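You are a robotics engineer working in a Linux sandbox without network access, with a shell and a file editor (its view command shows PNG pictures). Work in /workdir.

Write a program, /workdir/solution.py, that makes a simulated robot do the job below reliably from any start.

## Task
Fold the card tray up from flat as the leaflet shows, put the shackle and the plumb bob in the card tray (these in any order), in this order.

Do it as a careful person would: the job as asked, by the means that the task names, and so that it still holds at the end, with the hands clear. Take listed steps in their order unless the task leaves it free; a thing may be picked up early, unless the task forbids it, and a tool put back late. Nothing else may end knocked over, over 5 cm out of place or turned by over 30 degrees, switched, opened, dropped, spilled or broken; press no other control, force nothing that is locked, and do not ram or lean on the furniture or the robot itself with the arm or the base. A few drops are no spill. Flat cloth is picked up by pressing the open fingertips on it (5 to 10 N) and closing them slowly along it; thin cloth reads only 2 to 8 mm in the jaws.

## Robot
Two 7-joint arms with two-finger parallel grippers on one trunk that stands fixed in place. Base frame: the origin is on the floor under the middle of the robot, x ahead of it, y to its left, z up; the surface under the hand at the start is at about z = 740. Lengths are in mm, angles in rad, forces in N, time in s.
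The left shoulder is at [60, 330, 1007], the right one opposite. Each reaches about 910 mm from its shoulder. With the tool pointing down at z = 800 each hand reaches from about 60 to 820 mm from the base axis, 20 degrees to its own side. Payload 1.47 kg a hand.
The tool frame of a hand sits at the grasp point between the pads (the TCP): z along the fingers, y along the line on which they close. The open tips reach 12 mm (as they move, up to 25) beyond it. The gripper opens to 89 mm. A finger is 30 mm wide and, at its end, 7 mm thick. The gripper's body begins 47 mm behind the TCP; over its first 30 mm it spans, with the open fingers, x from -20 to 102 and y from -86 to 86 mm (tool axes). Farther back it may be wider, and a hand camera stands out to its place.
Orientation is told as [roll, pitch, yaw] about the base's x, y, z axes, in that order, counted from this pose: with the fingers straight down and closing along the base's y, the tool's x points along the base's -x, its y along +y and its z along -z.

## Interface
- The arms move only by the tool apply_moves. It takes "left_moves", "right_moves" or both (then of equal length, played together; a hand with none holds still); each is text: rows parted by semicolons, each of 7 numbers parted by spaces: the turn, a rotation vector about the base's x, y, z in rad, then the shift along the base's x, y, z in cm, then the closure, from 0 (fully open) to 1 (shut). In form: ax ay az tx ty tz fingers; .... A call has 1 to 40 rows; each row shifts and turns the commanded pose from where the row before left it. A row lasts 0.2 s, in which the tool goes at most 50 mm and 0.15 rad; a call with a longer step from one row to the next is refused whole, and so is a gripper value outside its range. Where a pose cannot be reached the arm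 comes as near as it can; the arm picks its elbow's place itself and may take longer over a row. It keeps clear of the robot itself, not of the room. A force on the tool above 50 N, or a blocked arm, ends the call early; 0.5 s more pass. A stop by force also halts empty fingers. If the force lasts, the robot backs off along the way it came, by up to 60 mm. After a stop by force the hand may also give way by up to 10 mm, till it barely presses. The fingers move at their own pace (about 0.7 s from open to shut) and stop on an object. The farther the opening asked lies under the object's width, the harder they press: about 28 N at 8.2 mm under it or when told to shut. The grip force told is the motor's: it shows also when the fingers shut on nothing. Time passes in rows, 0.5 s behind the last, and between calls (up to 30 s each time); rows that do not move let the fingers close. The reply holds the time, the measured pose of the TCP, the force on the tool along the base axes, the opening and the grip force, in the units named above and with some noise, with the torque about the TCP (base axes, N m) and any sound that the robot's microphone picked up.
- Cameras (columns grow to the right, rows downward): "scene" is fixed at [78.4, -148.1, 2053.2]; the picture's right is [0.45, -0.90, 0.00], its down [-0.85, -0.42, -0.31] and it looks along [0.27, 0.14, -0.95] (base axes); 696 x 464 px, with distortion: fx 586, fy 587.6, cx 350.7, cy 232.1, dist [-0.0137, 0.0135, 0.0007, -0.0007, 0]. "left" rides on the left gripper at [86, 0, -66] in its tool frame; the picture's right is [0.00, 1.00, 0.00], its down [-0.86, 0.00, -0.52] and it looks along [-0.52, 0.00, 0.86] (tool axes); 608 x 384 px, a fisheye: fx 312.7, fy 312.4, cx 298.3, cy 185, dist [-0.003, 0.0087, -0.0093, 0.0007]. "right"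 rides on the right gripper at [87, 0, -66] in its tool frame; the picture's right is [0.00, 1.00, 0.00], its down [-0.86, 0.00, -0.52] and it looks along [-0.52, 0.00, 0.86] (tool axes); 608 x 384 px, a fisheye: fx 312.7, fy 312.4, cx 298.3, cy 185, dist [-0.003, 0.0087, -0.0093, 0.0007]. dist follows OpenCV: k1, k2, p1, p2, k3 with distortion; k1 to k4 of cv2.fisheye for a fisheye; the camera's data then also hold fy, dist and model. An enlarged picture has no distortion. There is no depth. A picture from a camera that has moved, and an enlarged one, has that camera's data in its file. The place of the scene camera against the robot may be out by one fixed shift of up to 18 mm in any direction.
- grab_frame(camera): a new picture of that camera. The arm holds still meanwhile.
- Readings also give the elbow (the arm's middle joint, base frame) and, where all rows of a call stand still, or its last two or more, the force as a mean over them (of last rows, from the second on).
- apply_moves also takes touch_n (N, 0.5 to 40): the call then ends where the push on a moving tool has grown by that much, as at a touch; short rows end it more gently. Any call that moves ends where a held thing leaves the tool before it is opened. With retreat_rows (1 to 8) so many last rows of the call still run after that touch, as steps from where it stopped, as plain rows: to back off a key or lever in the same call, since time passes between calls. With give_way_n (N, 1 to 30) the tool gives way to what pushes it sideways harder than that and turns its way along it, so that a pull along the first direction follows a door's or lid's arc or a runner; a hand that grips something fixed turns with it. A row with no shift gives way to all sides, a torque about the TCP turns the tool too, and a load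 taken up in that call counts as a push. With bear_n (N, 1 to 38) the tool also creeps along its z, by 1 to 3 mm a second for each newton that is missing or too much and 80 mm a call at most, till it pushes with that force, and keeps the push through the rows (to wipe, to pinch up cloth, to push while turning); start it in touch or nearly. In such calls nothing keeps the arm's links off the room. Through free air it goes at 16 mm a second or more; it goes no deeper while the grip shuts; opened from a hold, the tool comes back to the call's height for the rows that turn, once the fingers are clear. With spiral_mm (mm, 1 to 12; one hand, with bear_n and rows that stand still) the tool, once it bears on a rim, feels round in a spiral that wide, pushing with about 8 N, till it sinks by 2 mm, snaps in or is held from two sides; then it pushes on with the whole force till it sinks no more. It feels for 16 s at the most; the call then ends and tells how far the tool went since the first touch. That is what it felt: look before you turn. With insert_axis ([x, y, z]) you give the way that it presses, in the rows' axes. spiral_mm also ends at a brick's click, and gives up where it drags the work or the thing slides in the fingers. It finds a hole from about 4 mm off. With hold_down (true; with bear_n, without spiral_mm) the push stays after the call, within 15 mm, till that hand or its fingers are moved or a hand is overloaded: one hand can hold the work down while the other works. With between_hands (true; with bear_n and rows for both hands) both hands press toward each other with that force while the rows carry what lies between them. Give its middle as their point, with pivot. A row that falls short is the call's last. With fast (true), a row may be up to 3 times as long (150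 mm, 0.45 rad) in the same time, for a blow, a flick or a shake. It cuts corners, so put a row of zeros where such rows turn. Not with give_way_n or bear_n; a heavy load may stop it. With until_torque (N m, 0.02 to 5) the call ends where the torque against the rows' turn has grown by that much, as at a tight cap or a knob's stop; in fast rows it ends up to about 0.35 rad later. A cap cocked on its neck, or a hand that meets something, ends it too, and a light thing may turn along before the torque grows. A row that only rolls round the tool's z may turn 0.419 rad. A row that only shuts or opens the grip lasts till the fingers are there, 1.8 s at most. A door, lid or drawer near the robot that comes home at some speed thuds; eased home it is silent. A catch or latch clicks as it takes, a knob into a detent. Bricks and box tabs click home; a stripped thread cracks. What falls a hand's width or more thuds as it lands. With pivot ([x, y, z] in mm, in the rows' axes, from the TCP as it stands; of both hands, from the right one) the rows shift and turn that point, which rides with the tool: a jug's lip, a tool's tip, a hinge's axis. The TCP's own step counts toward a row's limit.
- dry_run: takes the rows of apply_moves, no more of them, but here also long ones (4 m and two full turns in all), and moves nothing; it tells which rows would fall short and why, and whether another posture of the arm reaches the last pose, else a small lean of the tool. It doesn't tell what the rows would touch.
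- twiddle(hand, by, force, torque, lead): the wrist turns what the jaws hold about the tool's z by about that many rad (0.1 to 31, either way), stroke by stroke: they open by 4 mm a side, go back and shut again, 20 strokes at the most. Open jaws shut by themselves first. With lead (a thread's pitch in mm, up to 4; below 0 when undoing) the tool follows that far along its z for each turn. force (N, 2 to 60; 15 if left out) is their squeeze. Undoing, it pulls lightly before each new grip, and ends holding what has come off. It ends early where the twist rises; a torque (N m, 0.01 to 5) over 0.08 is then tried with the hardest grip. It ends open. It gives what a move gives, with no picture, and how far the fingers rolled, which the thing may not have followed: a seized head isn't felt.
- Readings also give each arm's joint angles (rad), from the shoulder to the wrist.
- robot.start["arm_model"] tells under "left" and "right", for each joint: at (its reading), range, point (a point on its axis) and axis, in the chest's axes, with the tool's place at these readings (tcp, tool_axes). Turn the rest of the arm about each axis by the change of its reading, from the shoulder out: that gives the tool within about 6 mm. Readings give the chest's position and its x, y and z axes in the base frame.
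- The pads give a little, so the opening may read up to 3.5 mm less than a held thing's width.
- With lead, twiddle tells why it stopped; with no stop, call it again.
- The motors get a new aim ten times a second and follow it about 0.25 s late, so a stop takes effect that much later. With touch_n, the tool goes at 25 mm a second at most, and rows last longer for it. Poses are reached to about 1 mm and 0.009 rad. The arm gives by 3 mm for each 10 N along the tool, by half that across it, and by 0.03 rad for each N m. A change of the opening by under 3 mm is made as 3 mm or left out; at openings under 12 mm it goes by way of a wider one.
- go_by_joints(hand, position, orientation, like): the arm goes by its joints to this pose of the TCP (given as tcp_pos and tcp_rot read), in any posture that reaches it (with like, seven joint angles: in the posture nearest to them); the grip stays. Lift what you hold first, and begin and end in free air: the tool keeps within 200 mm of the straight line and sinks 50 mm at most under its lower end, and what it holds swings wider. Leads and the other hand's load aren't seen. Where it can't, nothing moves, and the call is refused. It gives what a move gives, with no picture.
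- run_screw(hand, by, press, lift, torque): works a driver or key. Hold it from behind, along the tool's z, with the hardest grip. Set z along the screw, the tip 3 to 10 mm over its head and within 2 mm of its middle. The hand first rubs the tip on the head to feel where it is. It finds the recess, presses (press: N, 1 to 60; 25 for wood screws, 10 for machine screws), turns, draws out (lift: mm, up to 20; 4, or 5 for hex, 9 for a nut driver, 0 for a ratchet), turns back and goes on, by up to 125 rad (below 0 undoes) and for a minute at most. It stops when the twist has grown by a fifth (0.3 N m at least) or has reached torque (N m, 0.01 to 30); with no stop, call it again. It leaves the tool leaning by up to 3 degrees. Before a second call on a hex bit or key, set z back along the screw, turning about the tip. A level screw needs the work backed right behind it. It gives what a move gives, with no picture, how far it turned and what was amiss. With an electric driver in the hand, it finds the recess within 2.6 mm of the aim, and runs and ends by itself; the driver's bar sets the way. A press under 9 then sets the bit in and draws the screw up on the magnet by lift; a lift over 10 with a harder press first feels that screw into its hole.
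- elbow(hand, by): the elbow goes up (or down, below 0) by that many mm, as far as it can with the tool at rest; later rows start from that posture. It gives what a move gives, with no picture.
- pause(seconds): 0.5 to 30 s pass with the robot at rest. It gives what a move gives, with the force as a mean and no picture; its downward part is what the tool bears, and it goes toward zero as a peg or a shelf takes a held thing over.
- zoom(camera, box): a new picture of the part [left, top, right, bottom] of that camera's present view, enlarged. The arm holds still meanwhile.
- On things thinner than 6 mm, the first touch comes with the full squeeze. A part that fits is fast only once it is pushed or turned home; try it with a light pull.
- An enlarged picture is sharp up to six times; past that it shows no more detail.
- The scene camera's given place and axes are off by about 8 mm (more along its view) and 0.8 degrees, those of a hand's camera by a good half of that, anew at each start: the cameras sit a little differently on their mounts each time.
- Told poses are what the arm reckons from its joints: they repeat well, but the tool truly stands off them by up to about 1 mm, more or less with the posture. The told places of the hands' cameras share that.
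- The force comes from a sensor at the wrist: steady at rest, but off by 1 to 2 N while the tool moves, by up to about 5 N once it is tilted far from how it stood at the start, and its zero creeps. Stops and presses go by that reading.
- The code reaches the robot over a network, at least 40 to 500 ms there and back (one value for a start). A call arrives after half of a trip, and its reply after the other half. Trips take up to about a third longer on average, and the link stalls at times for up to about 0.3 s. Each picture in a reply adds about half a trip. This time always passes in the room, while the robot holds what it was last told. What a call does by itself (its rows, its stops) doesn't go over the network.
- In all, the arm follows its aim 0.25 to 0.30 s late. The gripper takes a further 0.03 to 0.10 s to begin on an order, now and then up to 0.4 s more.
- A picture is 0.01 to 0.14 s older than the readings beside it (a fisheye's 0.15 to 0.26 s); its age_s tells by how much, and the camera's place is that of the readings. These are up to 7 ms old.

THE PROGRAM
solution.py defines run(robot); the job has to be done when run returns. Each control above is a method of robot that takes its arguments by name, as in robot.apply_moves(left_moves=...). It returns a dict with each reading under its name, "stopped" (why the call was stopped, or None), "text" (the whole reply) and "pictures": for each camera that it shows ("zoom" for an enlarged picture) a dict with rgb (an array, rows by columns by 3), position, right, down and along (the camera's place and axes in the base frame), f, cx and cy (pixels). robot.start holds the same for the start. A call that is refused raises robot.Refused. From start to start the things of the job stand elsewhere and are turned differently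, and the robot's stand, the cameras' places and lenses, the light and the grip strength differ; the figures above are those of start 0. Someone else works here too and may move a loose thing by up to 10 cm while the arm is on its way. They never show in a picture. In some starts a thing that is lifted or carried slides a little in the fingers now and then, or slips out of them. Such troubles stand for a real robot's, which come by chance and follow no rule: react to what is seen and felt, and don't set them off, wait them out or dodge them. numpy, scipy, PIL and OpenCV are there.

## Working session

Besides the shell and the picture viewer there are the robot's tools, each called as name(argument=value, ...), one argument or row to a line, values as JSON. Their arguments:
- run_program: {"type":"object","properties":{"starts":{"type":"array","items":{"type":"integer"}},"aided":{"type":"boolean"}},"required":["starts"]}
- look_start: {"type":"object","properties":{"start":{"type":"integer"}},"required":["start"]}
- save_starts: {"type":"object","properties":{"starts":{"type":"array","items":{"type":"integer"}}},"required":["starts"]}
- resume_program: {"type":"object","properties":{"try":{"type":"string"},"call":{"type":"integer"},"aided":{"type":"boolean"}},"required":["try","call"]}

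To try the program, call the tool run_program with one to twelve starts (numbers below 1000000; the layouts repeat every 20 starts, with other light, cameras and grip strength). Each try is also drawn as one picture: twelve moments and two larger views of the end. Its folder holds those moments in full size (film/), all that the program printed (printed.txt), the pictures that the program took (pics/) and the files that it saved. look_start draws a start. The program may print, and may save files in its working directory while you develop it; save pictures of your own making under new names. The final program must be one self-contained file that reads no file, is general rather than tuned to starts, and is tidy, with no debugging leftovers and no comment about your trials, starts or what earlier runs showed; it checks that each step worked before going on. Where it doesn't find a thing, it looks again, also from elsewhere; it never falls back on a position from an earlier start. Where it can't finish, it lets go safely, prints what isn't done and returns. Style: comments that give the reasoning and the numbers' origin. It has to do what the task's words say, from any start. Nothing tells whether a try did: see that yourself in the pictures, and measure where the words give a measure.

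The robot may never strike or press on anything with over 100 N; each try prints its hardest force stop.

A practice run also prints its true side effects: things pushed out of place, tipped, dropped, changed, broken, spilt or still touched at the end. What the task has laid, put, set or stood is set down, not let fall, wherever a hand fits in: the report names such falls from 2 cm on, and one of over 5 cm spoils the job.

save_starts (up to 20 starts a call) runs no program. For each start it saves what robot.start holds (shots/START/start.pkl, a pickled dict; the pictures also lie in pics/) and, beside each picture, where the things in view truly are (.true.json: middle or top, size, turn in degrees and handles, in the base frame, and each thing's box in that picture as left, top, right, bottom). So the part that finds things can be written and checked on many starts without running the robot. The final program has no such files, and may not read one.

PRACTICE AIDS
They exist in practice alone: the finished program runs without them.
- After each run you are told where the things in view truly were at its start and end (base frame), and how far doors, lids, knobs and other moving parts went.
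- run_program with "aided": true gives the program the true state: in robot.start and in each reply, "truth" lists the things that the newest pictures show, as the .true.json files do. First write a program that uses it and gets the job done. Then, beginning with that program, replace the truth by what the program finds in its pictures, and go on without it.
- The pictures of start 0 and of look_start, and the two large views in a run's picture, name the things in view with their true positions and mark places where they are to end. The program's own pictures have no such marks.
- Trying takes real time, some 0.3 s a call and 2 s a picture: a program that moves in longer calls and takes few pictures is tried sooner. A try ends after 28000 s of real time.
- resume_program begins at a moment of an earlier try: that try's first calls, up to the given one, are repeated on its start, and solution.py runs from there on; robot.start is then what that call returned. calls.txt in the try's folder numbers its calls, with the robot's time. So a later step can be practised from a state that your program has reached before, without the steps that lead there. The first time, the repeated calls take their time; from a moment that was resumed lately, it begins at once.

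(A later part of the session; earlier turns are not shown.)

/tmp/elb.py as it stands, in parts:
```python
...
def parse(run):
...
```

run_program(
  starts=[279,280,281,284,292,296],
)

```text
start 279: the program ran to its end; ended at 1032 s after 482 calls; force stops 0; side effects: none; picture: runs/102_start279/film.png
truly, at the start (base frame, mm): card tray middle [474.0, 128.0, 741.0], turned -117.0 degrees; shackle middle [383.0, -158.0, 759.0], turned 69.0 degrees; card tray inside top [478.0, 127.0, 743.0], turned -117.0 degrees; plumb bob middle [485.0, -197.0, 761.0], turned 149.0 degrees; goods board middle [434.0, -177.0, 744.0], turned 69.0 degrees; card tray right inner wall middle [398.0, -20.0, 741.0], turned to -0.0 degrees (shut 90.0, open 0.0); card tray right wall top middle [411.0, 4.0, 741.0], turned to -0.0 degrees (shut 90.0, open 0.0); card tray right back ear middle [495.0, -5.0, 741.0], turned to -0.0 degrees (shut 90.0, open 0.0); card tray front wall middle [403.0, 165.0, 741.0], turned to -0.0 degrees (shut 90.0, open 0.0); card tray right outer wall middle [423.0, 28.0, 741.0], turned to 0.0 degrees (shut 90.0, open 0.0); card tray left front ear middle [454.0, 262.0, 741.0], turned to -0.0 degrees (shut 90.0, open 0.0); card tray left outer wall middle [526.0, 228.0, 741.0], turned to 0.0 degrees (shut 90.0, open 0.0); card tray right front ear middle [354.0, 67.0, 741.0], turned to -0.0 degrees (shut 90.0, open 0.0); card tray left wall top middle [538.0, 253.0, 741.0], turned to -0.0 degrees (shut 90.0, open 0.0); card tray back wall middle [546.0, 92.0, 741.0], turned to -0.0 degrees (shut 90.0, open 0.0); card tray left inner wall middle [550.0, 277.0, 741.0], turned to -0.0 degrees (shut 90.0, open 0.0)
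truly, at the end (base frame, mm): card tray middle [425.0, 164.0, 741.0], turned 94.0 degrees; shackle middle [426.0, 191.0, 752.0], turned 95.0 degrees; card tray inside top [421.0, 164.0, 743.0], turned 94.0 degrees; plumb bob middle [429.0, 128.0, 755.0], turned 4.0 degrees; card tray left wall top middle [431.0, 79.0, 789.0], turned to 92.4 degrees (shut 90.0, open 0.0); card tray left front ear middle [463.0, 81.0, 764.0], turned to 89.5 degrees (shut 90.0, open 0.0); card tray left outer wall middle [432.0, 76.0, 766.0], turned to 89.4 degrees (shut 90.0, open 0.0); card tray left inner wall middle [431.0, 83.0, 766.0], turned to 86.7 degrees (shut 90.0, open 0.0); card tray left back ear middle [399.0, 77.0, 764.0], turned to 89.5 degrees (shut 90.0, open 0.0); card tray front wall middle [482.0, 168.0, 766.0], turned to 89.4 degrees (shut 90.0, open 0.0); card tray back wall middle [369.0, 160.0, 766.0], turned to 89.4 degrees (shut 90.0, open 0.0); card tray right wall top middle [419.0, 249.0, 789.0], turned to 91.0 degrees (shut 90.0, open 0.0); card tray right inner wall middle [420.0, 245.0, 766.0], turned to 88.2 degrees (shut 90.0, open 0.0); card tray right front ear middle [451.0, 251.0, 764.0], turned to 89.5 degrees (shut 90.0, open 0.0); card tray right outer wall middle [419.0, 252.0, 766.0], turned to 89.4 degrees (shut 90.0, open 0.0); card tray right back ear middle [387.0, 247.0, 764.0], turned to 89.5 degrees (shut 90.0, open 0.0)
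truly, parts that move: card tray right inner wall turns from 90 (shut) to 0 (open) degrees: -0 at the start, -0 to 109.8 on the way, 88.2 at the end; card tray right wall top turns from 90 (shut) to 0 (open) degrees: -0 at the start, -0 to 98.3 on the way, 91 at the end; card tray right back ear turns from 90 (shut) to 0 (open) degrees: -0 at the start, -76.5 to 157.8 on the way, 89.5 at the end; card tray front wall turns from 90 (shut) to 0 (open) degrees: -0 at the start, -0 to 160.1 on the way, 89.4 at the end; card tray right outer wall turns from 90 (shut) to 0 (open) degrees: 0 at the start, -0.1 to 91.2 on the way, 89.4 at the end; card tray left front ear turns from 90 (shut) to 0 (open) degrees: -0 at the start, -77.2 to 157.1 on the way, 89.5 at the end; card tray left outer wall turns from 90 (shut) to 0 (open) degrees: 0 at the start, -0.1 to 91.2 on the way, 89.4 at the end; card tray right front ear turns from 90 (shut) to 0 (open) degrees: -0 at the start, -77.2 to 157.6 on the way, 89.5 at the end
Broken off: stopped in row 6 (right hand): the held thing left the tool; the commanded pose is now the measured one
Broken off: a finger met something beside the plumb bob

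start 280: the program ran to its end; ended at 960 s after 465 calls; force stops 1, the hardest at 50 N; side effects: none; picture: runs/102_start280/film.png
truly, at the start (base frame, mm): card tray middle [467.0, 109.0, 741.0], turned 45.0 degrees; shackle middle [475.0, -165.0, 759.0], turned -52.0 degrees; card tray inside top [464.0, 112.0, 743.0], turned 45.0 degrees; plumb bob middle [388.0, -231.0, 761.0], turned 28.0 degrees; card tray back wall middle [410.0, 166.0, 741.0], turned to -0.0 degrees (shut 90.0, open 0.0); card tray front wall middle [524.0, 52.0, 741.0], turned to -0.0 degrees (shut 90.0, open 0.0); card tray left outer wall middle [388.0, 30.0, 741.0], turned to 0.0 degrees (shut 90.0, open 0.0); card tray right outer wall middle [547.0, 189.0, 741.0], turned to 0.0 degrees (shut 90.0, open 0.0); card tray left back ear middle [334.0, 88.0, 741.0], turned to 0.0 degrees (shut 90.0, open 0.0); card tray right back ear middle [489.0, 242.0, 741.0], turned to -0.0 degrees (shut 90.0, open 0.0); goods board middle [432.0, -198.0, 744.0], turned -52.0 degrees; card tray left wall top middle [368.0, 10.0, 741.0], turned to -0.0 degrees (shut 90.0, open 0.0); card tray right wall top middle [566.0, 208.0, 741.0], turned to -0.0 degrees (shut 90.0, open 0.0); card tray left front ear middle [446.0, -24.0, 741.0], turned to -0.0 degrees (shut 90.0, open 0.0); card tray right front ear middle [601.0, 130.0, 741.0], turned to -0.0 degrees (shut 90.0, open 0.0); card tray left inner wall middle [349.0, -9.0, 741.0], turned to -0.0 degrees (shut 90.0, open 0.0)
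truly, at the end (base frame, mm): card tray middle [435.0, 167.0, 741.0], turned -86.0 degrees; shackle middle [437.0, 143.0, 752.0], turned -86.0 degrees; card tray inside top [439.0, 167.0, 743.0], turned -86.0 degrees; plumb bob middle [433.0, 203.0, 755.0], turned 4.0 degrees; card tray right wall top middle [441.0, 82.0, 789.0], turned to 92.4 degrees (shut 90.0, open 0.0); card tray right back ear middle [473.0, 84.0, 764.0], turned to 89.5 degrees (shut 90.0, open 0.0); card tray right outer wall middle [441.0, 78.0, 766.0], turned to 89.4 degrees (shut 90.0, open 0.0); card tray right inner wall middle [441.0, 85.0, 766.0], turned to 86.7 degrees (shut 90.0, open 0.0); card tray right front ear middle [409.0, 80.0, 764.0], turned to 89.5 degrees (shut 90.0, open 0.0); card tray back wall middle [492.0, 170.0, 766.0], turned to 89.4 degrees (shut 90.0, open 0.0); card tray front wall middle [379.0, 163.0, 766.0], turned to 89.4 degrees (shut 90.0, open 0.0); card tray left wall top middle [430.0, 252.0, 789.0], turned to 91.0 degrees (shut 90.0, open 0.0); card tray left inner wall middle [430.0, 248.0, 766.0], turned to 88.2 degrees (shut 90.0, open 0.0); card tray left back ear middle [462.0, 254.0, 764.0], turned to 89.5 degrees (shut 90.0, open 0.0); card tray left outer wall middle [430.0, 255.0, 766.0], turned to 89.4 degrees (shut 90.0, open 0.0); card tray left front ear middle [398.0, 250.0, 764.0], turned to 89.5 degrees (shut 90.0, open 0.0)
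truly, parts that move: card tray back wall turns from 90 (shut) to 0 (open) degrees: -0 at the start, -0 to 160 on the way, 89.4 at the end; card tray front wall turns from 90 (shut) to 0 (open) degrees: -0 at the start, -0 to 159.9 on the way, 89.4 at the end; card tray left outer wall turns from 90 (shut) to 0 (open) degrees: 0 at the start, -0.1 to 90.9 on the way, 89.4 at the end; card tray right outer wall turns from 90 (shut) to 0 (open) degrees: 0 at the start, -0.1 to 90.7 on the way, 89.4 at the end; card tray left back ear turns from 90 (shut) to 0 (open) degrees: 0 at the start, -76.5 to 160.2 on the way, 89.5 at the end; card tray right back ear turns from 90 (shut) to 0 (open) degrees: -0 at the start, -76.5 to 155.8 on the way, 89.5 at the end; card tray left wall top turns from 90 (shut) to 0 (open) degrees: -0 at the start, -0 to 98.4 on the way, 91 at the end; card tray right wall top turns from 90 (shut) to 0 (open) degrees: -0 at the start, -0 to 96 on the way, 92.4 at the end
Broken off: stopped in row 20 (left hand): the force on the tool passed its limit at 50 N (the readings are from after the stop); the commanded pose is now the measured one

start 281: the program ran to its end; ended at 928 s after 460 calls; force stops 1, the hardest at 50 N; side effects: none; picture: runs/102_start281/film.png
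truly, at the start (base frame, mm): card tray middle [533.0, 151.0, 741.0], turned 149.0 degrees; shackle middle [468.0, -138.0, 759.0], turned 2.0 degrees; card tray inside top [531.0, 148.0, 743.0], turned 149.0 degrees; plumb bob middle [472.0, -247.0, 761.0], turned 82.0 degrees; goods board middle [470.0, -192.0, 744.0], turned 2.0 degrees; card tray right wall top middle [413.0, 223.0, 741.0], turned to -0.0 degrees (shut 90.0, open 0.0); card tray right inner wall middle [390.0, 237.0, 741.0], turned to -0.0 degrees (shut 90.0, open 0.0); card tray right outer wall middle [436.0, 209.0, 741.0], turned to 0.0 degrees (shut 90.0, open 0.0); card tray right back ear middle [398.0, 139.0, 741.0], turned to -0.0 degrees (shut 90.0, open 0.0); card tray right front ear middle [480.0, 275.0, 741.0], turned to -0.0 degrees (shut 90.0, open 0.0); card tray back wall middle [492.0, 82.0, 741.0], turned to -0.0 degrees (shut 90.0, open 0.0); card tray front wall middle [574.0, 221.0, 741.0], turned to -0.0 degrees (shut 90.0, open 0.0); card tray left back ear middle [586.0, 27.0, 741.0], turned to 0.0 degrees (shut 90.0, open 0.0); card tray left outer wall middle [630.0, 94.0, 741.0], turned to 0.0 degrees (shut 90.0, open 0.0); card tray left front ear middle [668.0, 163.0, 741.0], turned to -0.0 degrees (shut 90.0, open 0.0); card tray left inner wall middle [676.0, 66.0, 741.0], turned to -0.0 degrees (shut 90.0, open 0.0)
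truly, at the end (base frame, mm): card tray middle [442.0, 156.0, 741.0], turned -87.0 degrees; shackle middle [444.0, 131.0, 752.0], turned -87.0 degrees; card tray inside top [446.0, 156.0, 743.0], turned -87.0 degrees; plumb bob middle [441.0, 196.0, 755.0], turned 4.0 degrees; card tray right wall top middle [448.0, 71.0, 789.0], turned to 92.4 degrees (shut 90.0, open 0.0); card tray right outer wall middle [448.0, 68.0, 766.0], turned to 89.4 degrees (shut 90.0, open 0.0); card tray right back ear middle [479.0, 73.0, 764.0], turned to 89.5 degrees (shut 90.0, open 0.0); card tray right inner wall middle [447.0, 75.0, 766.0], turned to 86.8 degrees (shut 90.0, open 0.0); card tray right front ear middle [415.0, 69.0, 764.0], turned to 89.5 degrees (shut 90.0, open 0.0); card tray back wall middle [499.0, 160.0, 766.0], turned to 90.1 degrees (shut 90.0, open 0.0); card tray front wall middle [386.0, 153.0, 766.0], turned to 89.4 degrees (shut 90.0, open 0.0); card tray left wall top middle [437.0, 241.0, 789.0], turned to 91.1 degrees (shut 90.0, open 0.0); card tray left inner wall middle [437.0, 237.0, 766.0], turned to 88.0 degrees (shut 90.0, open 0.0); card tray left back ear middle [469.0, 243.0, 764.0], turned to 89.5 degrees (shut 90.0, open 0.0); card tray left outer wall middle [437.0, 245.0, 766.0], turned to 89.4 degrees (shut 90.0, open 0.0); card tray left front ear middle [405.0, 239.0, 764.0], turned to 89.5 degrees (shut 90.0, open 0.0)
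truly, parts that move: card tray right wall top turns from 90 (shut) to 0 (open) degrees: -0 at the start, -0 to 98.9 on the way, 92.4 at the end; card tray right inner wall turns from 90 (shut) to 0 (open) degrees: -0 at the start, -0 to 110 on the way, 86.8 at the end; card tray right outer wall turns from 90 (shut) to 0 (open) degrees: 0 at the start, 0 to 90.8 on the way, 89.4 at the end; card tray right back ear turns from 90 (shut) to 0 (open) degrees: -0 at the start, -77.3 to 156 on the way, 89.5 at the end; card tray right front ear turns from 90 (shut) to 0 (open) degrees: -0 at the start, -76.7 to 159.5 on the way, 89.5 at the end; card tray back wall turns from 90 (shut) to 0 (open) degrees: -0 at the start, -0 to 160.2 on the way, 90.1 at the end; card tray front wall turns from 90 (shut) to 0 (open) degrees: -0 at the start, -0 to 160.1 on the way, 89.4 at the end; card tray left back ear turns from 90 (shut) to 0 (open) degrees: 0 at the start, -77.3 to 160.9 on the way, 89.5 at the end
Broken off: stopped in row 19 (left hand): the force on the tool passed its limit at 50 N (the readings are from after the stop); the commanded pose is now the measured one

start 284: the program ran to its end; ended at 916 s after 470 calls; force stops 1, the hardest at 50 N; side effects: none; picture: runs/102_start284/film.png
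truly, at the start (base frame, mm): card tray middle [434.0, 123.0, 741.0], turned 94.0 degrees; shackle middle [490.0, -125.0, 759.0], turned 21.0 degrees; card tray inside top [430.0, 123.0, 743.0], turned 94.0 degrees; plumb bob middle [529.0, -227.0, 761.0], turned 101.0 degrees; card tray right outer wall middle [426.0, 236.0, 741.0], turned to 0.0 degrees (shut 90.0, open 0.0); goods board middle [509.0, -175.0, 744.0], turned 21.0 degrees; card tray right wall top middle [424.0, 263.0, 741.0], turned to -0.0 degrees (shut 90.0, open 0.0); card tray right back ear middle [347.0, 227.0, 741.0], turned to -0.0 degrees (shut 90.0, open 0.0); card tray right front ear middle [505.0, 238.0, 741.0], turned to -0.0 degrees (shut 90.0, open 0.0); card tray back wall middle [354.0, 118.0, 741.0], turned to -0.0 degrees (shut 90.0, open 0.0); leaflet middle [653.0, 266.0, 873.0], turned -85.0 degrees; card tray right inner wall middle [422.0, 290.0, 741.0], turned to -0.0 degrees (shut 90.0, open 0.0); card tray front wall middle [514.0, 129.0, 741.0], turned to -0.0 degrees (shut 90.0, open 0.0); card tray left inner wall middle [446.0, -43.0, 741.0], turned to -0.0 degrees (shut 90.0, open 0.0); card tray left wall top middle [444.0, -16.0, 741.0], turned to -0.0 degrees (shut 90.0, open 0.0); card tray left outer wall middle [442.0, 11.0, 741.0], turned to 0.0 degrees (shut 90.0, open 0.0)
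truly, at the end (base frame, mm): card tray middle [394.0, 156.0, 741.0], turned -90.0 degrees; shackle middle [397.0, 141.0, 752.0], turned 91.0 degrees; card tray inside top [398.0, 156.0, 743.0], turned -90.0 degrees; plumb bob middle [393.0, 195.0, 755.0], turned 1.0 degrees; card tray right wall top middle [394.0, 71.0, 789.0], turned to 92.4 degrees (shut 90.0, open 0.0); card tray right back ear middle [426.0, 71.0, 764.0], turned to 89.5 degrees (shut 90.0, open 0.0); card tray right outer wall middle [394.0, 68.0, 766.0], turned to 89.4 degrees (shut 90.0, open 0.0); card tray right inner wall middle [394.0, 75.0, 766.0], turned to 86.8 degrees (shut 90.0, open 0.0); card tray right front ear middle [362.0, 71.0, 764.0], turned to 89.5 degrees (shut 90.0, open 0.0); card tray back wall middle [450.0, 157.0, 766.0], turned to 89.4 degrees (shut 90.0, open 0.0); card tray front wall middle [337.0, 156.0, 766.0], turned to 89.7 degrees (shut 90.0, open 0.0); card tray left wall top middle [394.0, 242.0, 789.0], turned to 90.8 degrees (shut 90.0, open 0.0); card tray left inner wall middle [394.0, 238.0, 766.0], turned to 88.3 degrees (shut 90.0, open 0.0); card tray left back ear middle [426.0, 242.0, 764.0], turned to 89.5 degrees (shut 90.0, open 0.0); card tray left outer wall middle [394.0, 245.0, 766.0], turned to 89.4 degrees (shut 90.0, open 0.0); card tray left front ear middle [361.0, 242.0, 764.0], turned to 89.5 degrees (shut 90.0, open 0.0)
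truly, parts that move: card tray right outer wall turns from 90 (shut) to 0 (open) degrees: 0 at the start, -0.1 to 90.7 on the way, 89.4 at the end; card tray right wall top turns from 90 (shut) to 0 (open) degrees: -0 at the start, -0 to 98.3 on the way, 92.4 at the end; card tray right back ear turns from 90 (shut) to 0 (open) degrees: -0 at the start, -77.4 to 156 on the way, 89.5 at the end; card tray right front ear turns from 90 (shut) to 0 (open) degrees: -0 at the start, -75.3 to 158 on the way, 89.5 at the end; card tray back wall turns from 90 (shut) to 0 (open) degrees: -0 at the start, -0 to 160.1 on the way, 89.4 at the end; card tray right inner wall turns from 90 (shut) to 0 (open) degrees: -0 at the start, -0 to 109.9 on the way, 86.8 at the end; card tray front wall turns from 90 (shut) to 0 (open) degrees: -0 at the start, -0 to 159.7 on the way, 89.7 at the end; card tray left inner wall turns from 90 (shut) to 0 (open) degrees: -0 at the start, -0 to 108.9 on the way, 88.3 at the end
Broken off: stopped in row 22 (left hand): the force on the tool passed its limit at 50 N (the readings are from after the stop); the commanded pose is now the measured one
Broken off: stopped in row 6 (right hand): the held thing left the tool; the commanded pose is now the measured one

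start 292: the program ran to its end; ended at 805 s after 443 calls; force stops 0; side effects: none; picture: runs/102_start292/film.png
truly, at the start (base frame, mm): card tray middle [402.0, 146.0, 741.0], turned -49.0 degrees; shackle middle [398.0, -118.0, 759.0], turned 21.0 degrees; card tray inside top [405.0, 149.0, 743.0], turned -49.0 degrees; plumb bob middle [438.0, -219.0, 761.0], turned 101.0 degrees; card tray back wall middle [463.0, 199.0, 741.0], turned to -0.0 degrees (shut 90.0, open 0.0); card tray left back ear middle [390.0, 281.0, 741.0], turned to 0.0 degrees (shut 90.0, open 0.0); card tray left outer wall middle [328.0, 231.0, 741.0], turned to 0.0 degrees (shut 90.0, open 0.0); card tray front wall middle [341.0, 94.0, 741.0], turned to -0.0 degrees (shut 90.0, open 0.0); card tray right back ear middle [533.0, 115.0, 741.0], turned to -0.0 degrees (shut 90.0, open 0.0); card tray right outer wall middle [475.0, 61.0, 741.0], turned to 0.0 degrees (shut 90.0, open 0.0); card tray left wall top middle [310.0, 252.0, 741.0], turned to -0.0 degrees (shut 90.0, open 0.0); leaflet middle [663.0, 239.0, 873.0], turned -78.0 degrees; card tray right wall top middle [493.0, 40.0, 741.0], turned to -0.0 degrees (shut 90.0, open 0.0); card tray left front ear middle [270.0, 177.0, 741.0], turned to -0.0 degrees (shut 90.0, open 0.0); card tray left inner wall middle [293.0, 272.0, 741.0], turned to -0.0 degrees (shut 90.0, open 0.0); card tray right front ear middle [413.0, 12.0, 741.0], turned to -0.0 degrees (shut 90.0, open 0.0)
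truly, at the end (base frame, mm): card tray middle [391.0, 198.0, 741.0], turned 90.0 degrees; shackle middle [392.0, 173.0, 752.0], turned -90.0 degrees; card tray inside top [387.0, 198.0, 743.0], turned 90.0 degrees; plumb bob middle [391.0, 238.0, 755.0], turned 0.0 degrees; card tray left wall top middle [390.0, 112.0, 789.0], turned to 92.4 degrees (shut 90.0, open 0.0); card tray left front ear middle [423.0, 112.0, 764.0], turned to 89.5 degrees (shut 90.0, open 0.0); card tray left outer wall middle [390.0, 109.0, 766.0], turned to 89.4 degrees (shut 90.0, open 0.0); card tray left inner wall middle [391.0, 116.0, 766.0], turned to 86.8 degrees (shut 90.0, open 0.0); card tray left back ear middle [358.0, 113.0, 764.0], turned to 89.5 degrees (shut 90.0, open 0.0); card tray front wall middle [448.0, 197.0, 766.0], turned to 89.4 degrees (shut 90.0, open 0.0); card tray back wall middle [334.0, 198.0, 766.0], turned to 89.4 degrees (shut 90.0, open 0.0); card tray right wall top middle [391.0, 283.0, 789.0], turned to 90.9 degrees (shut 90.0, open 0.0); card tray right inner wall middle [391.0, 279.0, 766.0], turned to 88.3 degrees (shut 90.0, open 0.0); card tray right front ear middle [424.0, 283.0, 764.0], turned to 89.5 degrees (shut 90.0, open 0.0); card tray right outer wall middle [391.0, 286.0, 766.0], turned to 89.4 degrees (shut 90.0, open 0.0); card tray right back ear middle [359.0, 283.0, 764.0], turned to 89.5 degrees (shut 90.0, open 0.0)
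truly, parts that move: card tray back wall turns from 90 (shut) to 0 (open) degrees: -0 at the start, -0 to 159.9 on the way, 89.4 at the end; card tray left back ear turns from 90 (shut) to 0 (open) degrees: 0 at the start, -76.1 to 157.8 on the way, 89.5 at the end; card tray left outer wall turns from 90 (shut) to 0 (open) degrees: 0 at the start, 0 to 91.1 on the way, 89.4 at the end; card tray front wall turns from 90 (shut) to 0 (open) degrees: -0 at the start, -0 to 159.6 on the way, 89.4 at the end; card tray right back ear turns from 90 (shut) to 0 (open) degrees: -0 at the start, -76.1 to 158 on the way, 89.5 at the end; card tray right outer wall turns from 90 (shut) to 0 (open) degrees: 0 at the start, -0.1 to 91.1 on the way, 89.4 at the end; card tray left wall top turns from 90 (shut) to 0 (open) degrees: -0 at the start, -0 to 98.5 on the way, 92.4 at the end; card tray right wall top turns from 90 (shut) to 0 (open) degrees: -0 at the start, -0 to 99.2 on the way, 90.9 at the end

start 296: the program ran to its end; ended at 862 s after 462 calls; force stops 1, the hardest at 50 N; side effects: none; picture: runs/102_start296/film.png
truly, at the start (base frame, mm): card tray middle [415.0, 184.0, 741.0], turned 40.0 degrees; shackle middle [430.0, -184.0, 759.0], turned -155.0 degrees; card tray inside top [413.0, 188.0, 743.0], turned 40.0 degrees; plumb bob middle [384.0, -85.0, 761.0], turned -75.0 degrees; card tray right outer wall middle [501.0, 257.0, 741.0], turned to 0.0 degrees (shut 90.0, open 0.0); card tray right back ear middle [448.0, 316.0, 741.0], turned to -0.0 degrees (shut 90.0, open 0.0); card tray right wall top middle [522.0, 275.0, 741.0], turned to -0.0 degrees (shut 90.0, open 0.0); card tray right inner wall middle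 [543.0, 292.0, 741.0], turned to -0.0 degrees (shut 90.0, open 0.0); card tray back wall middle [363.0, 246.0, 741.0], turned to -0.0 degrees (shut 90.0, open 0.0); card tray right front ear middle [550.0, 195.0, 741.0], turned to -0.0 degrees (shut 90.0, open 0.0); card tray front wall middle [467.0, 123.0, 741.0], turned to -0.0 degrees (shut 90.0, open 0.0); leaflet middle [676.0, 98.0, 873.0], turned -101.0 degrees; card tray left outer wall middle [329.0, 112.0, 741.0], turned to 0.0 degrees (shut 90.0, open 0.0); card tray left back ear middle [281.0, 174.0, 741.0], turned to 0.0 degrees (shut 90.0, open 0.0); goods board middle [407.0, -135.0, 744.0], turned -155.0 degrees; card tray left front ear middle [383.0, 53.0, 741.0], turned to -0.0 degrees (shut 90.0, open 0.0)
truly, at the end (base frame, mm): card tray middle [361.0, 217.0, 741.0], turned -94.0 degrees; shackle middle [367.0, 242.0, 752.0], turned 86.0 degrees; card tray inside top [365.0, 217.0, 743.0], turned -94.0 degrees; plumb bob middle [365.0, 179.0, 755.0], turned 175.0 degrees; card tray right wall top middle [355.0, 132.0, 789.0], turned to 92.4 degrees (shut 90.0, open 0.0); card tray right back ear middle [387.0, 129.0, 764.0], turned to 89.5 degrees (shut 90.0, open 0.0); card tray right outer wall middle [355.0, 129.0, 766.0], turned to 89.4 degrees (shut 90.0, open 0.0); card tray right inner wall middle [355.0, 136.0, 766.0], turned to 86.7 degrees (shut 90.0, open 0.0); card tray right front ear middle [323.0, 134.0, 764.0], turned to 89.5 degrees (shut 90.0, open 0.0); card tray back wall middle [418.0, 212.0, 766.0], turned to 89.4 degrees (shut 90.0, open 0.0); card tray front wall middle [305.0, 221.0, 766.0], turned to 89.4 degrees (shut 90.0, open 0.0); card tray left wall top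 middle [368.0, 302.0, 789.0], turned to 90.8 degrees (shut 90.0, open 0.0); card tray left inner wall middle [368.0, 298.0, 766.0], turned to 88.3 degrees (shut 90.0, open 0.0); card tray left back ear middle [400.0, 299.0, 764.0], turned to 89.5 degrees (shut 90.0, open 0.0); card tray left outer wall middle [368.0, 305.0, 766.0], turned to 89.4 degrees (shut 90.0, open 0.0); card tray left front ear middle [336.0, 304.0, 764.0], turned to 89.5 degrees (shut 90.0, open 0.0)
truly, parts that move: card tray right outer wall turns from 90 (shut) to 0 (open) degrees: 0 at the start, -0.1 to 90.8 on the way, 89.4 at the end; card tray right back ear turns from 90 (shut) to 0 (open) degrees: -0 at the start, -76.8 to 155.3 on the way, 89.5 at the end; card tray right wall top turns from 90 (shut) to 0 (open) degrees: -0 at the start, -0 to 98.4 on the way, 92.4 at the end; card tray right inner wall turns from 90 (shut) to 0 (open) degrees: -0 at the start, -0 to 109.8 on the way, 86.7 at the end; card tray back wall turns from 90 (shut) to 0 (open) degrees: -0 at the start, -0 to 160.1 on the way, 89.4 at the end; card tray right front ear turns from 90 (shut) to 0 (open) degrees: -0 at the start, -76.4 to 156.3 on the way, 89.5 at the end; card tray front wall turns from 90 (shut) to 0 (open) degrees: -0 at the start, -0 to 159.9 on the way, 89.4 at the end; card tray left outer wall turns from 90 (shut) to 0 (open) degrees: 0 at the start, -0.1 to 91.3 on the way, 89.4 at the end
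Broken off: stopped in row 4 (left hand): the force on the tool passed its limit at 50 N (the readings are from after the stop); the commanded pose is now the measured one
```

```bash
cd /workdir && cmp solution.py dev/final_101.py && echo same && wc -l solution.py && python -c "import ast;ast.parse(open('solution.py').read());print('parses')" && grep -nE "open\(|imwrite|pickle|truth|np\.save|np\.load" solution.py; ls -d runs/101_* runs/102_*; ls runs/102_start279
```

```text
same
1487 solution.py
parses
runs/101_start271
runs/101_start273
runs/101_start274
runs/101_start275
runs/101_start277
runs/101_start278
runs/102_start279
runs/102_start280
runs/102_start281
runs/102_start284
runs/102_start292
runs/102_start296
calls.txt
film
film.png
pics
printed.txt
solution.py
```

View /workdir/runs/102_start279/film.png

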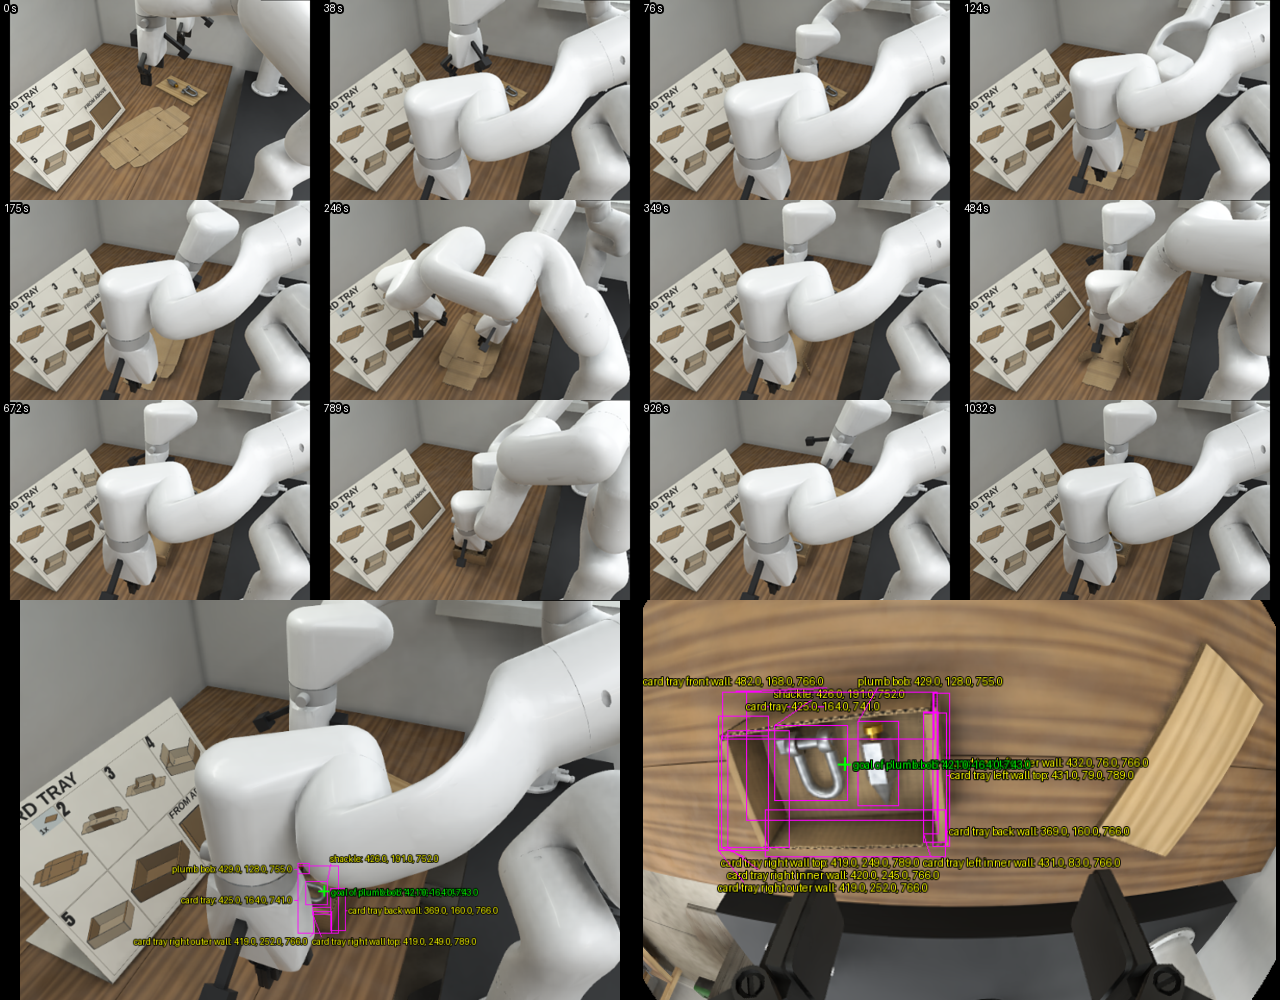

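```bash
cd /workdir && for d in runs/101_* runs/102_*; do cmp -s solution.py $d/solution.py && echo "$d same" || echo "$d DIFFERENT"; tail -n 2 $d/printed.txt; done
python - <<'E'
import glob
from PIL import Image, ImageDraw
ds=sorted(glob.glob('runs/101_*')+glob.glob('runs/102_*'))
sheet=Image.new('RGB',(3*560,4*350))
for i,d in enumerate(ds):
    im=Image.open(d+'/film.png').convert('RGB').crop((640,600,1280,1000)).resize((560,350))
    ImageDraw.Draw(im).text((6,6),d,fill=(255,255,255))
    sheet.paste(im,((i%3)*560,(i//3)*350))
sheet.save('dev/ends_101_102.png')
E
```

```text
runs/101_start271 same
runs/101_start273 same
runs/101_start274 same
runs/101_start275 same
runs/101_start277 same
runs/101_start278 same
runs/102_start279 same
Broken off: stopped in row 6 (right hand): the held thing left the tool; the commanded pose is now the measured one
Broken off: a finger met something beside the plumb bob
runs/102_start280 same
Broken off: stopped in row 20 (left hand): the force on the tool passed its limit at 50 N (the readings are from after the stop); the commanded pose is now the measured one
runs/102_start281 same
Broken off: stopped in row 19 (left hand): the force on the tool passed its limit at 50 N (the readings are from after the stop); the commanded pose is now the measured one
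runs/102_start284 same
Broken off: stopped in row 22 (left hand): the force on the tool passed its limit at 50 N (the readings are from after the stop); the commanded pose is now the measured one
Broken off: stopped in row 6 (right hand): the held thing left the tool; the commanded pose is now the measured one
runs/102_start292 same
runs/102_start296 same
Broken off: stopped in row 4 (left hand): the force on the tool passed its limit at 50 N (the readings are from after the stop); the commanded pose is now the measured one
```

View /workdir/dev/ends_101_102.png

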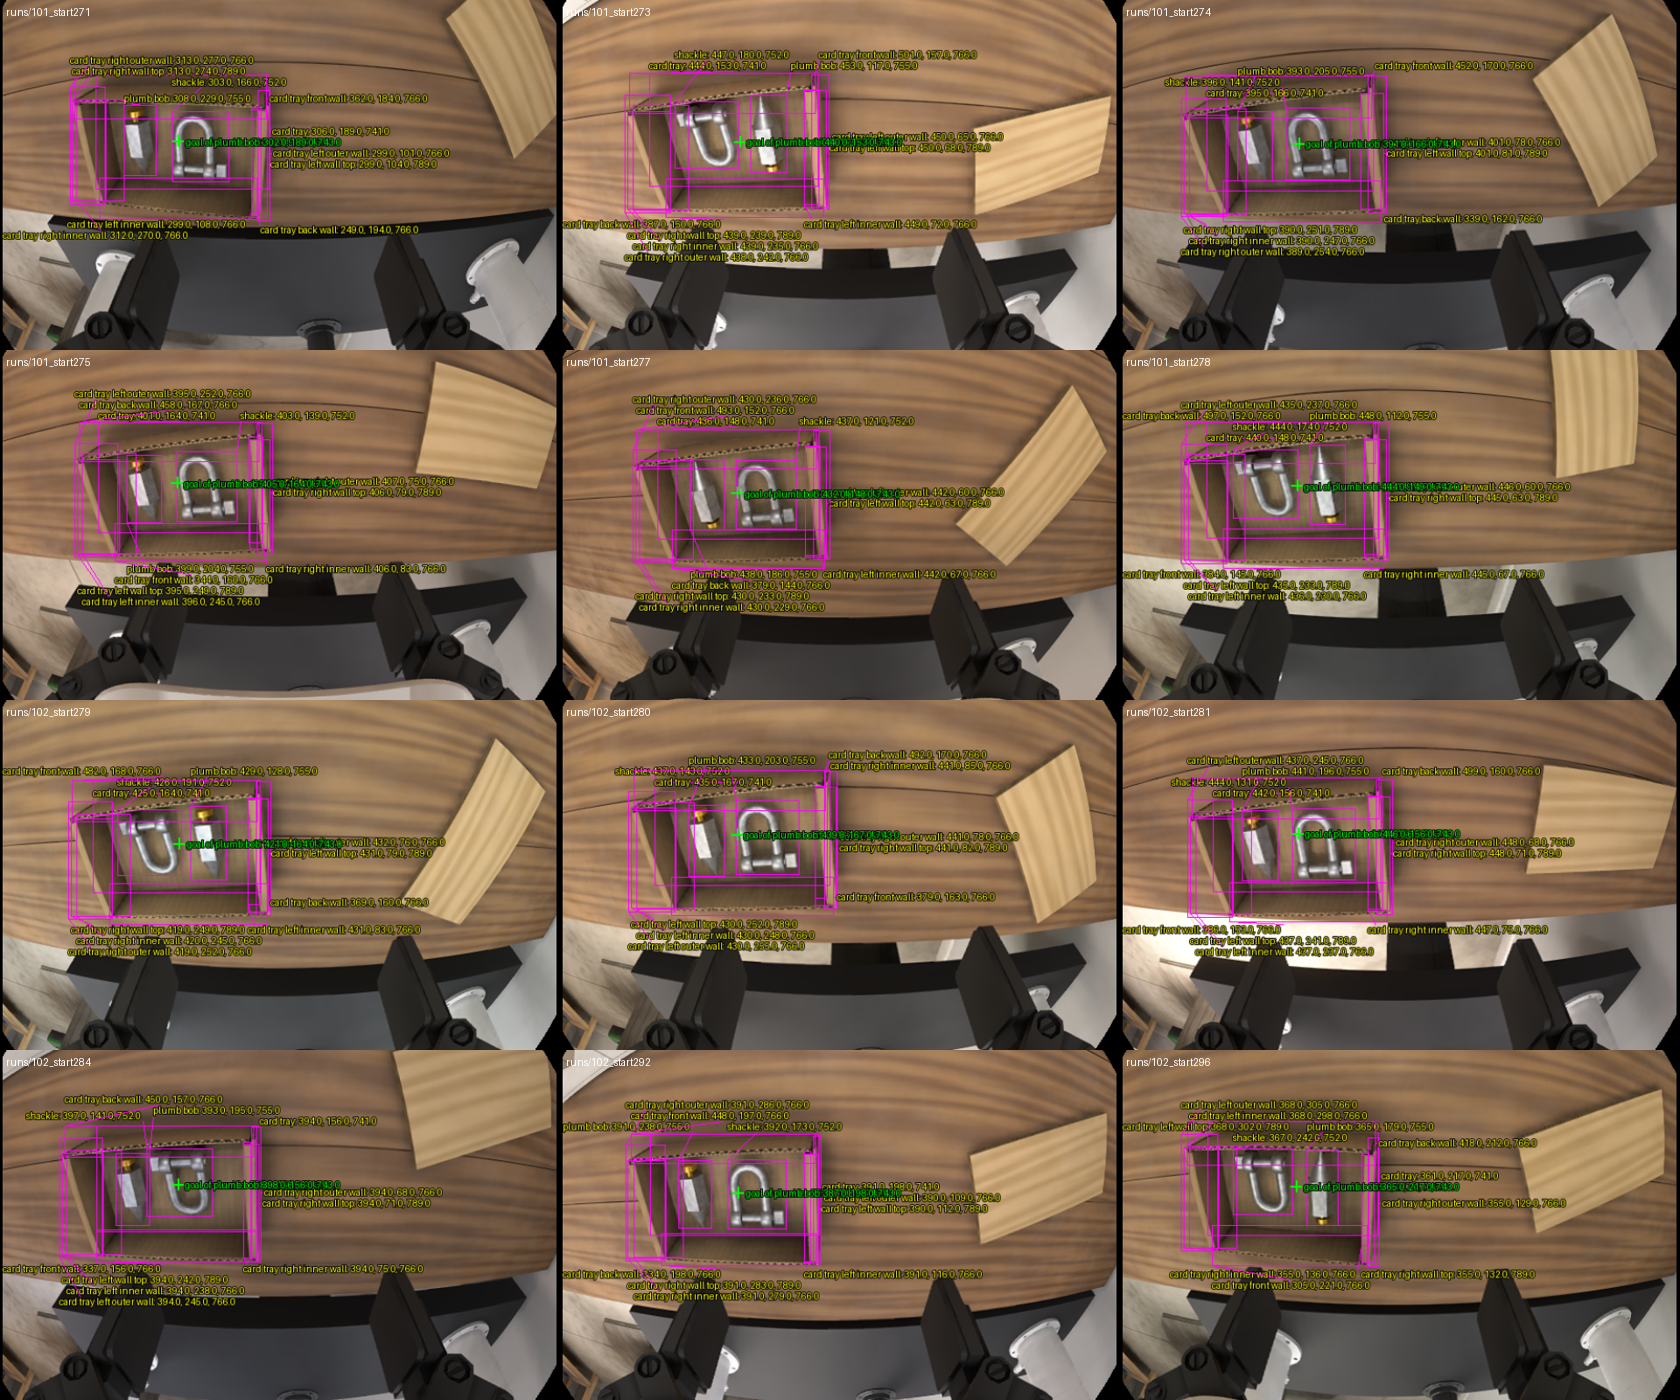

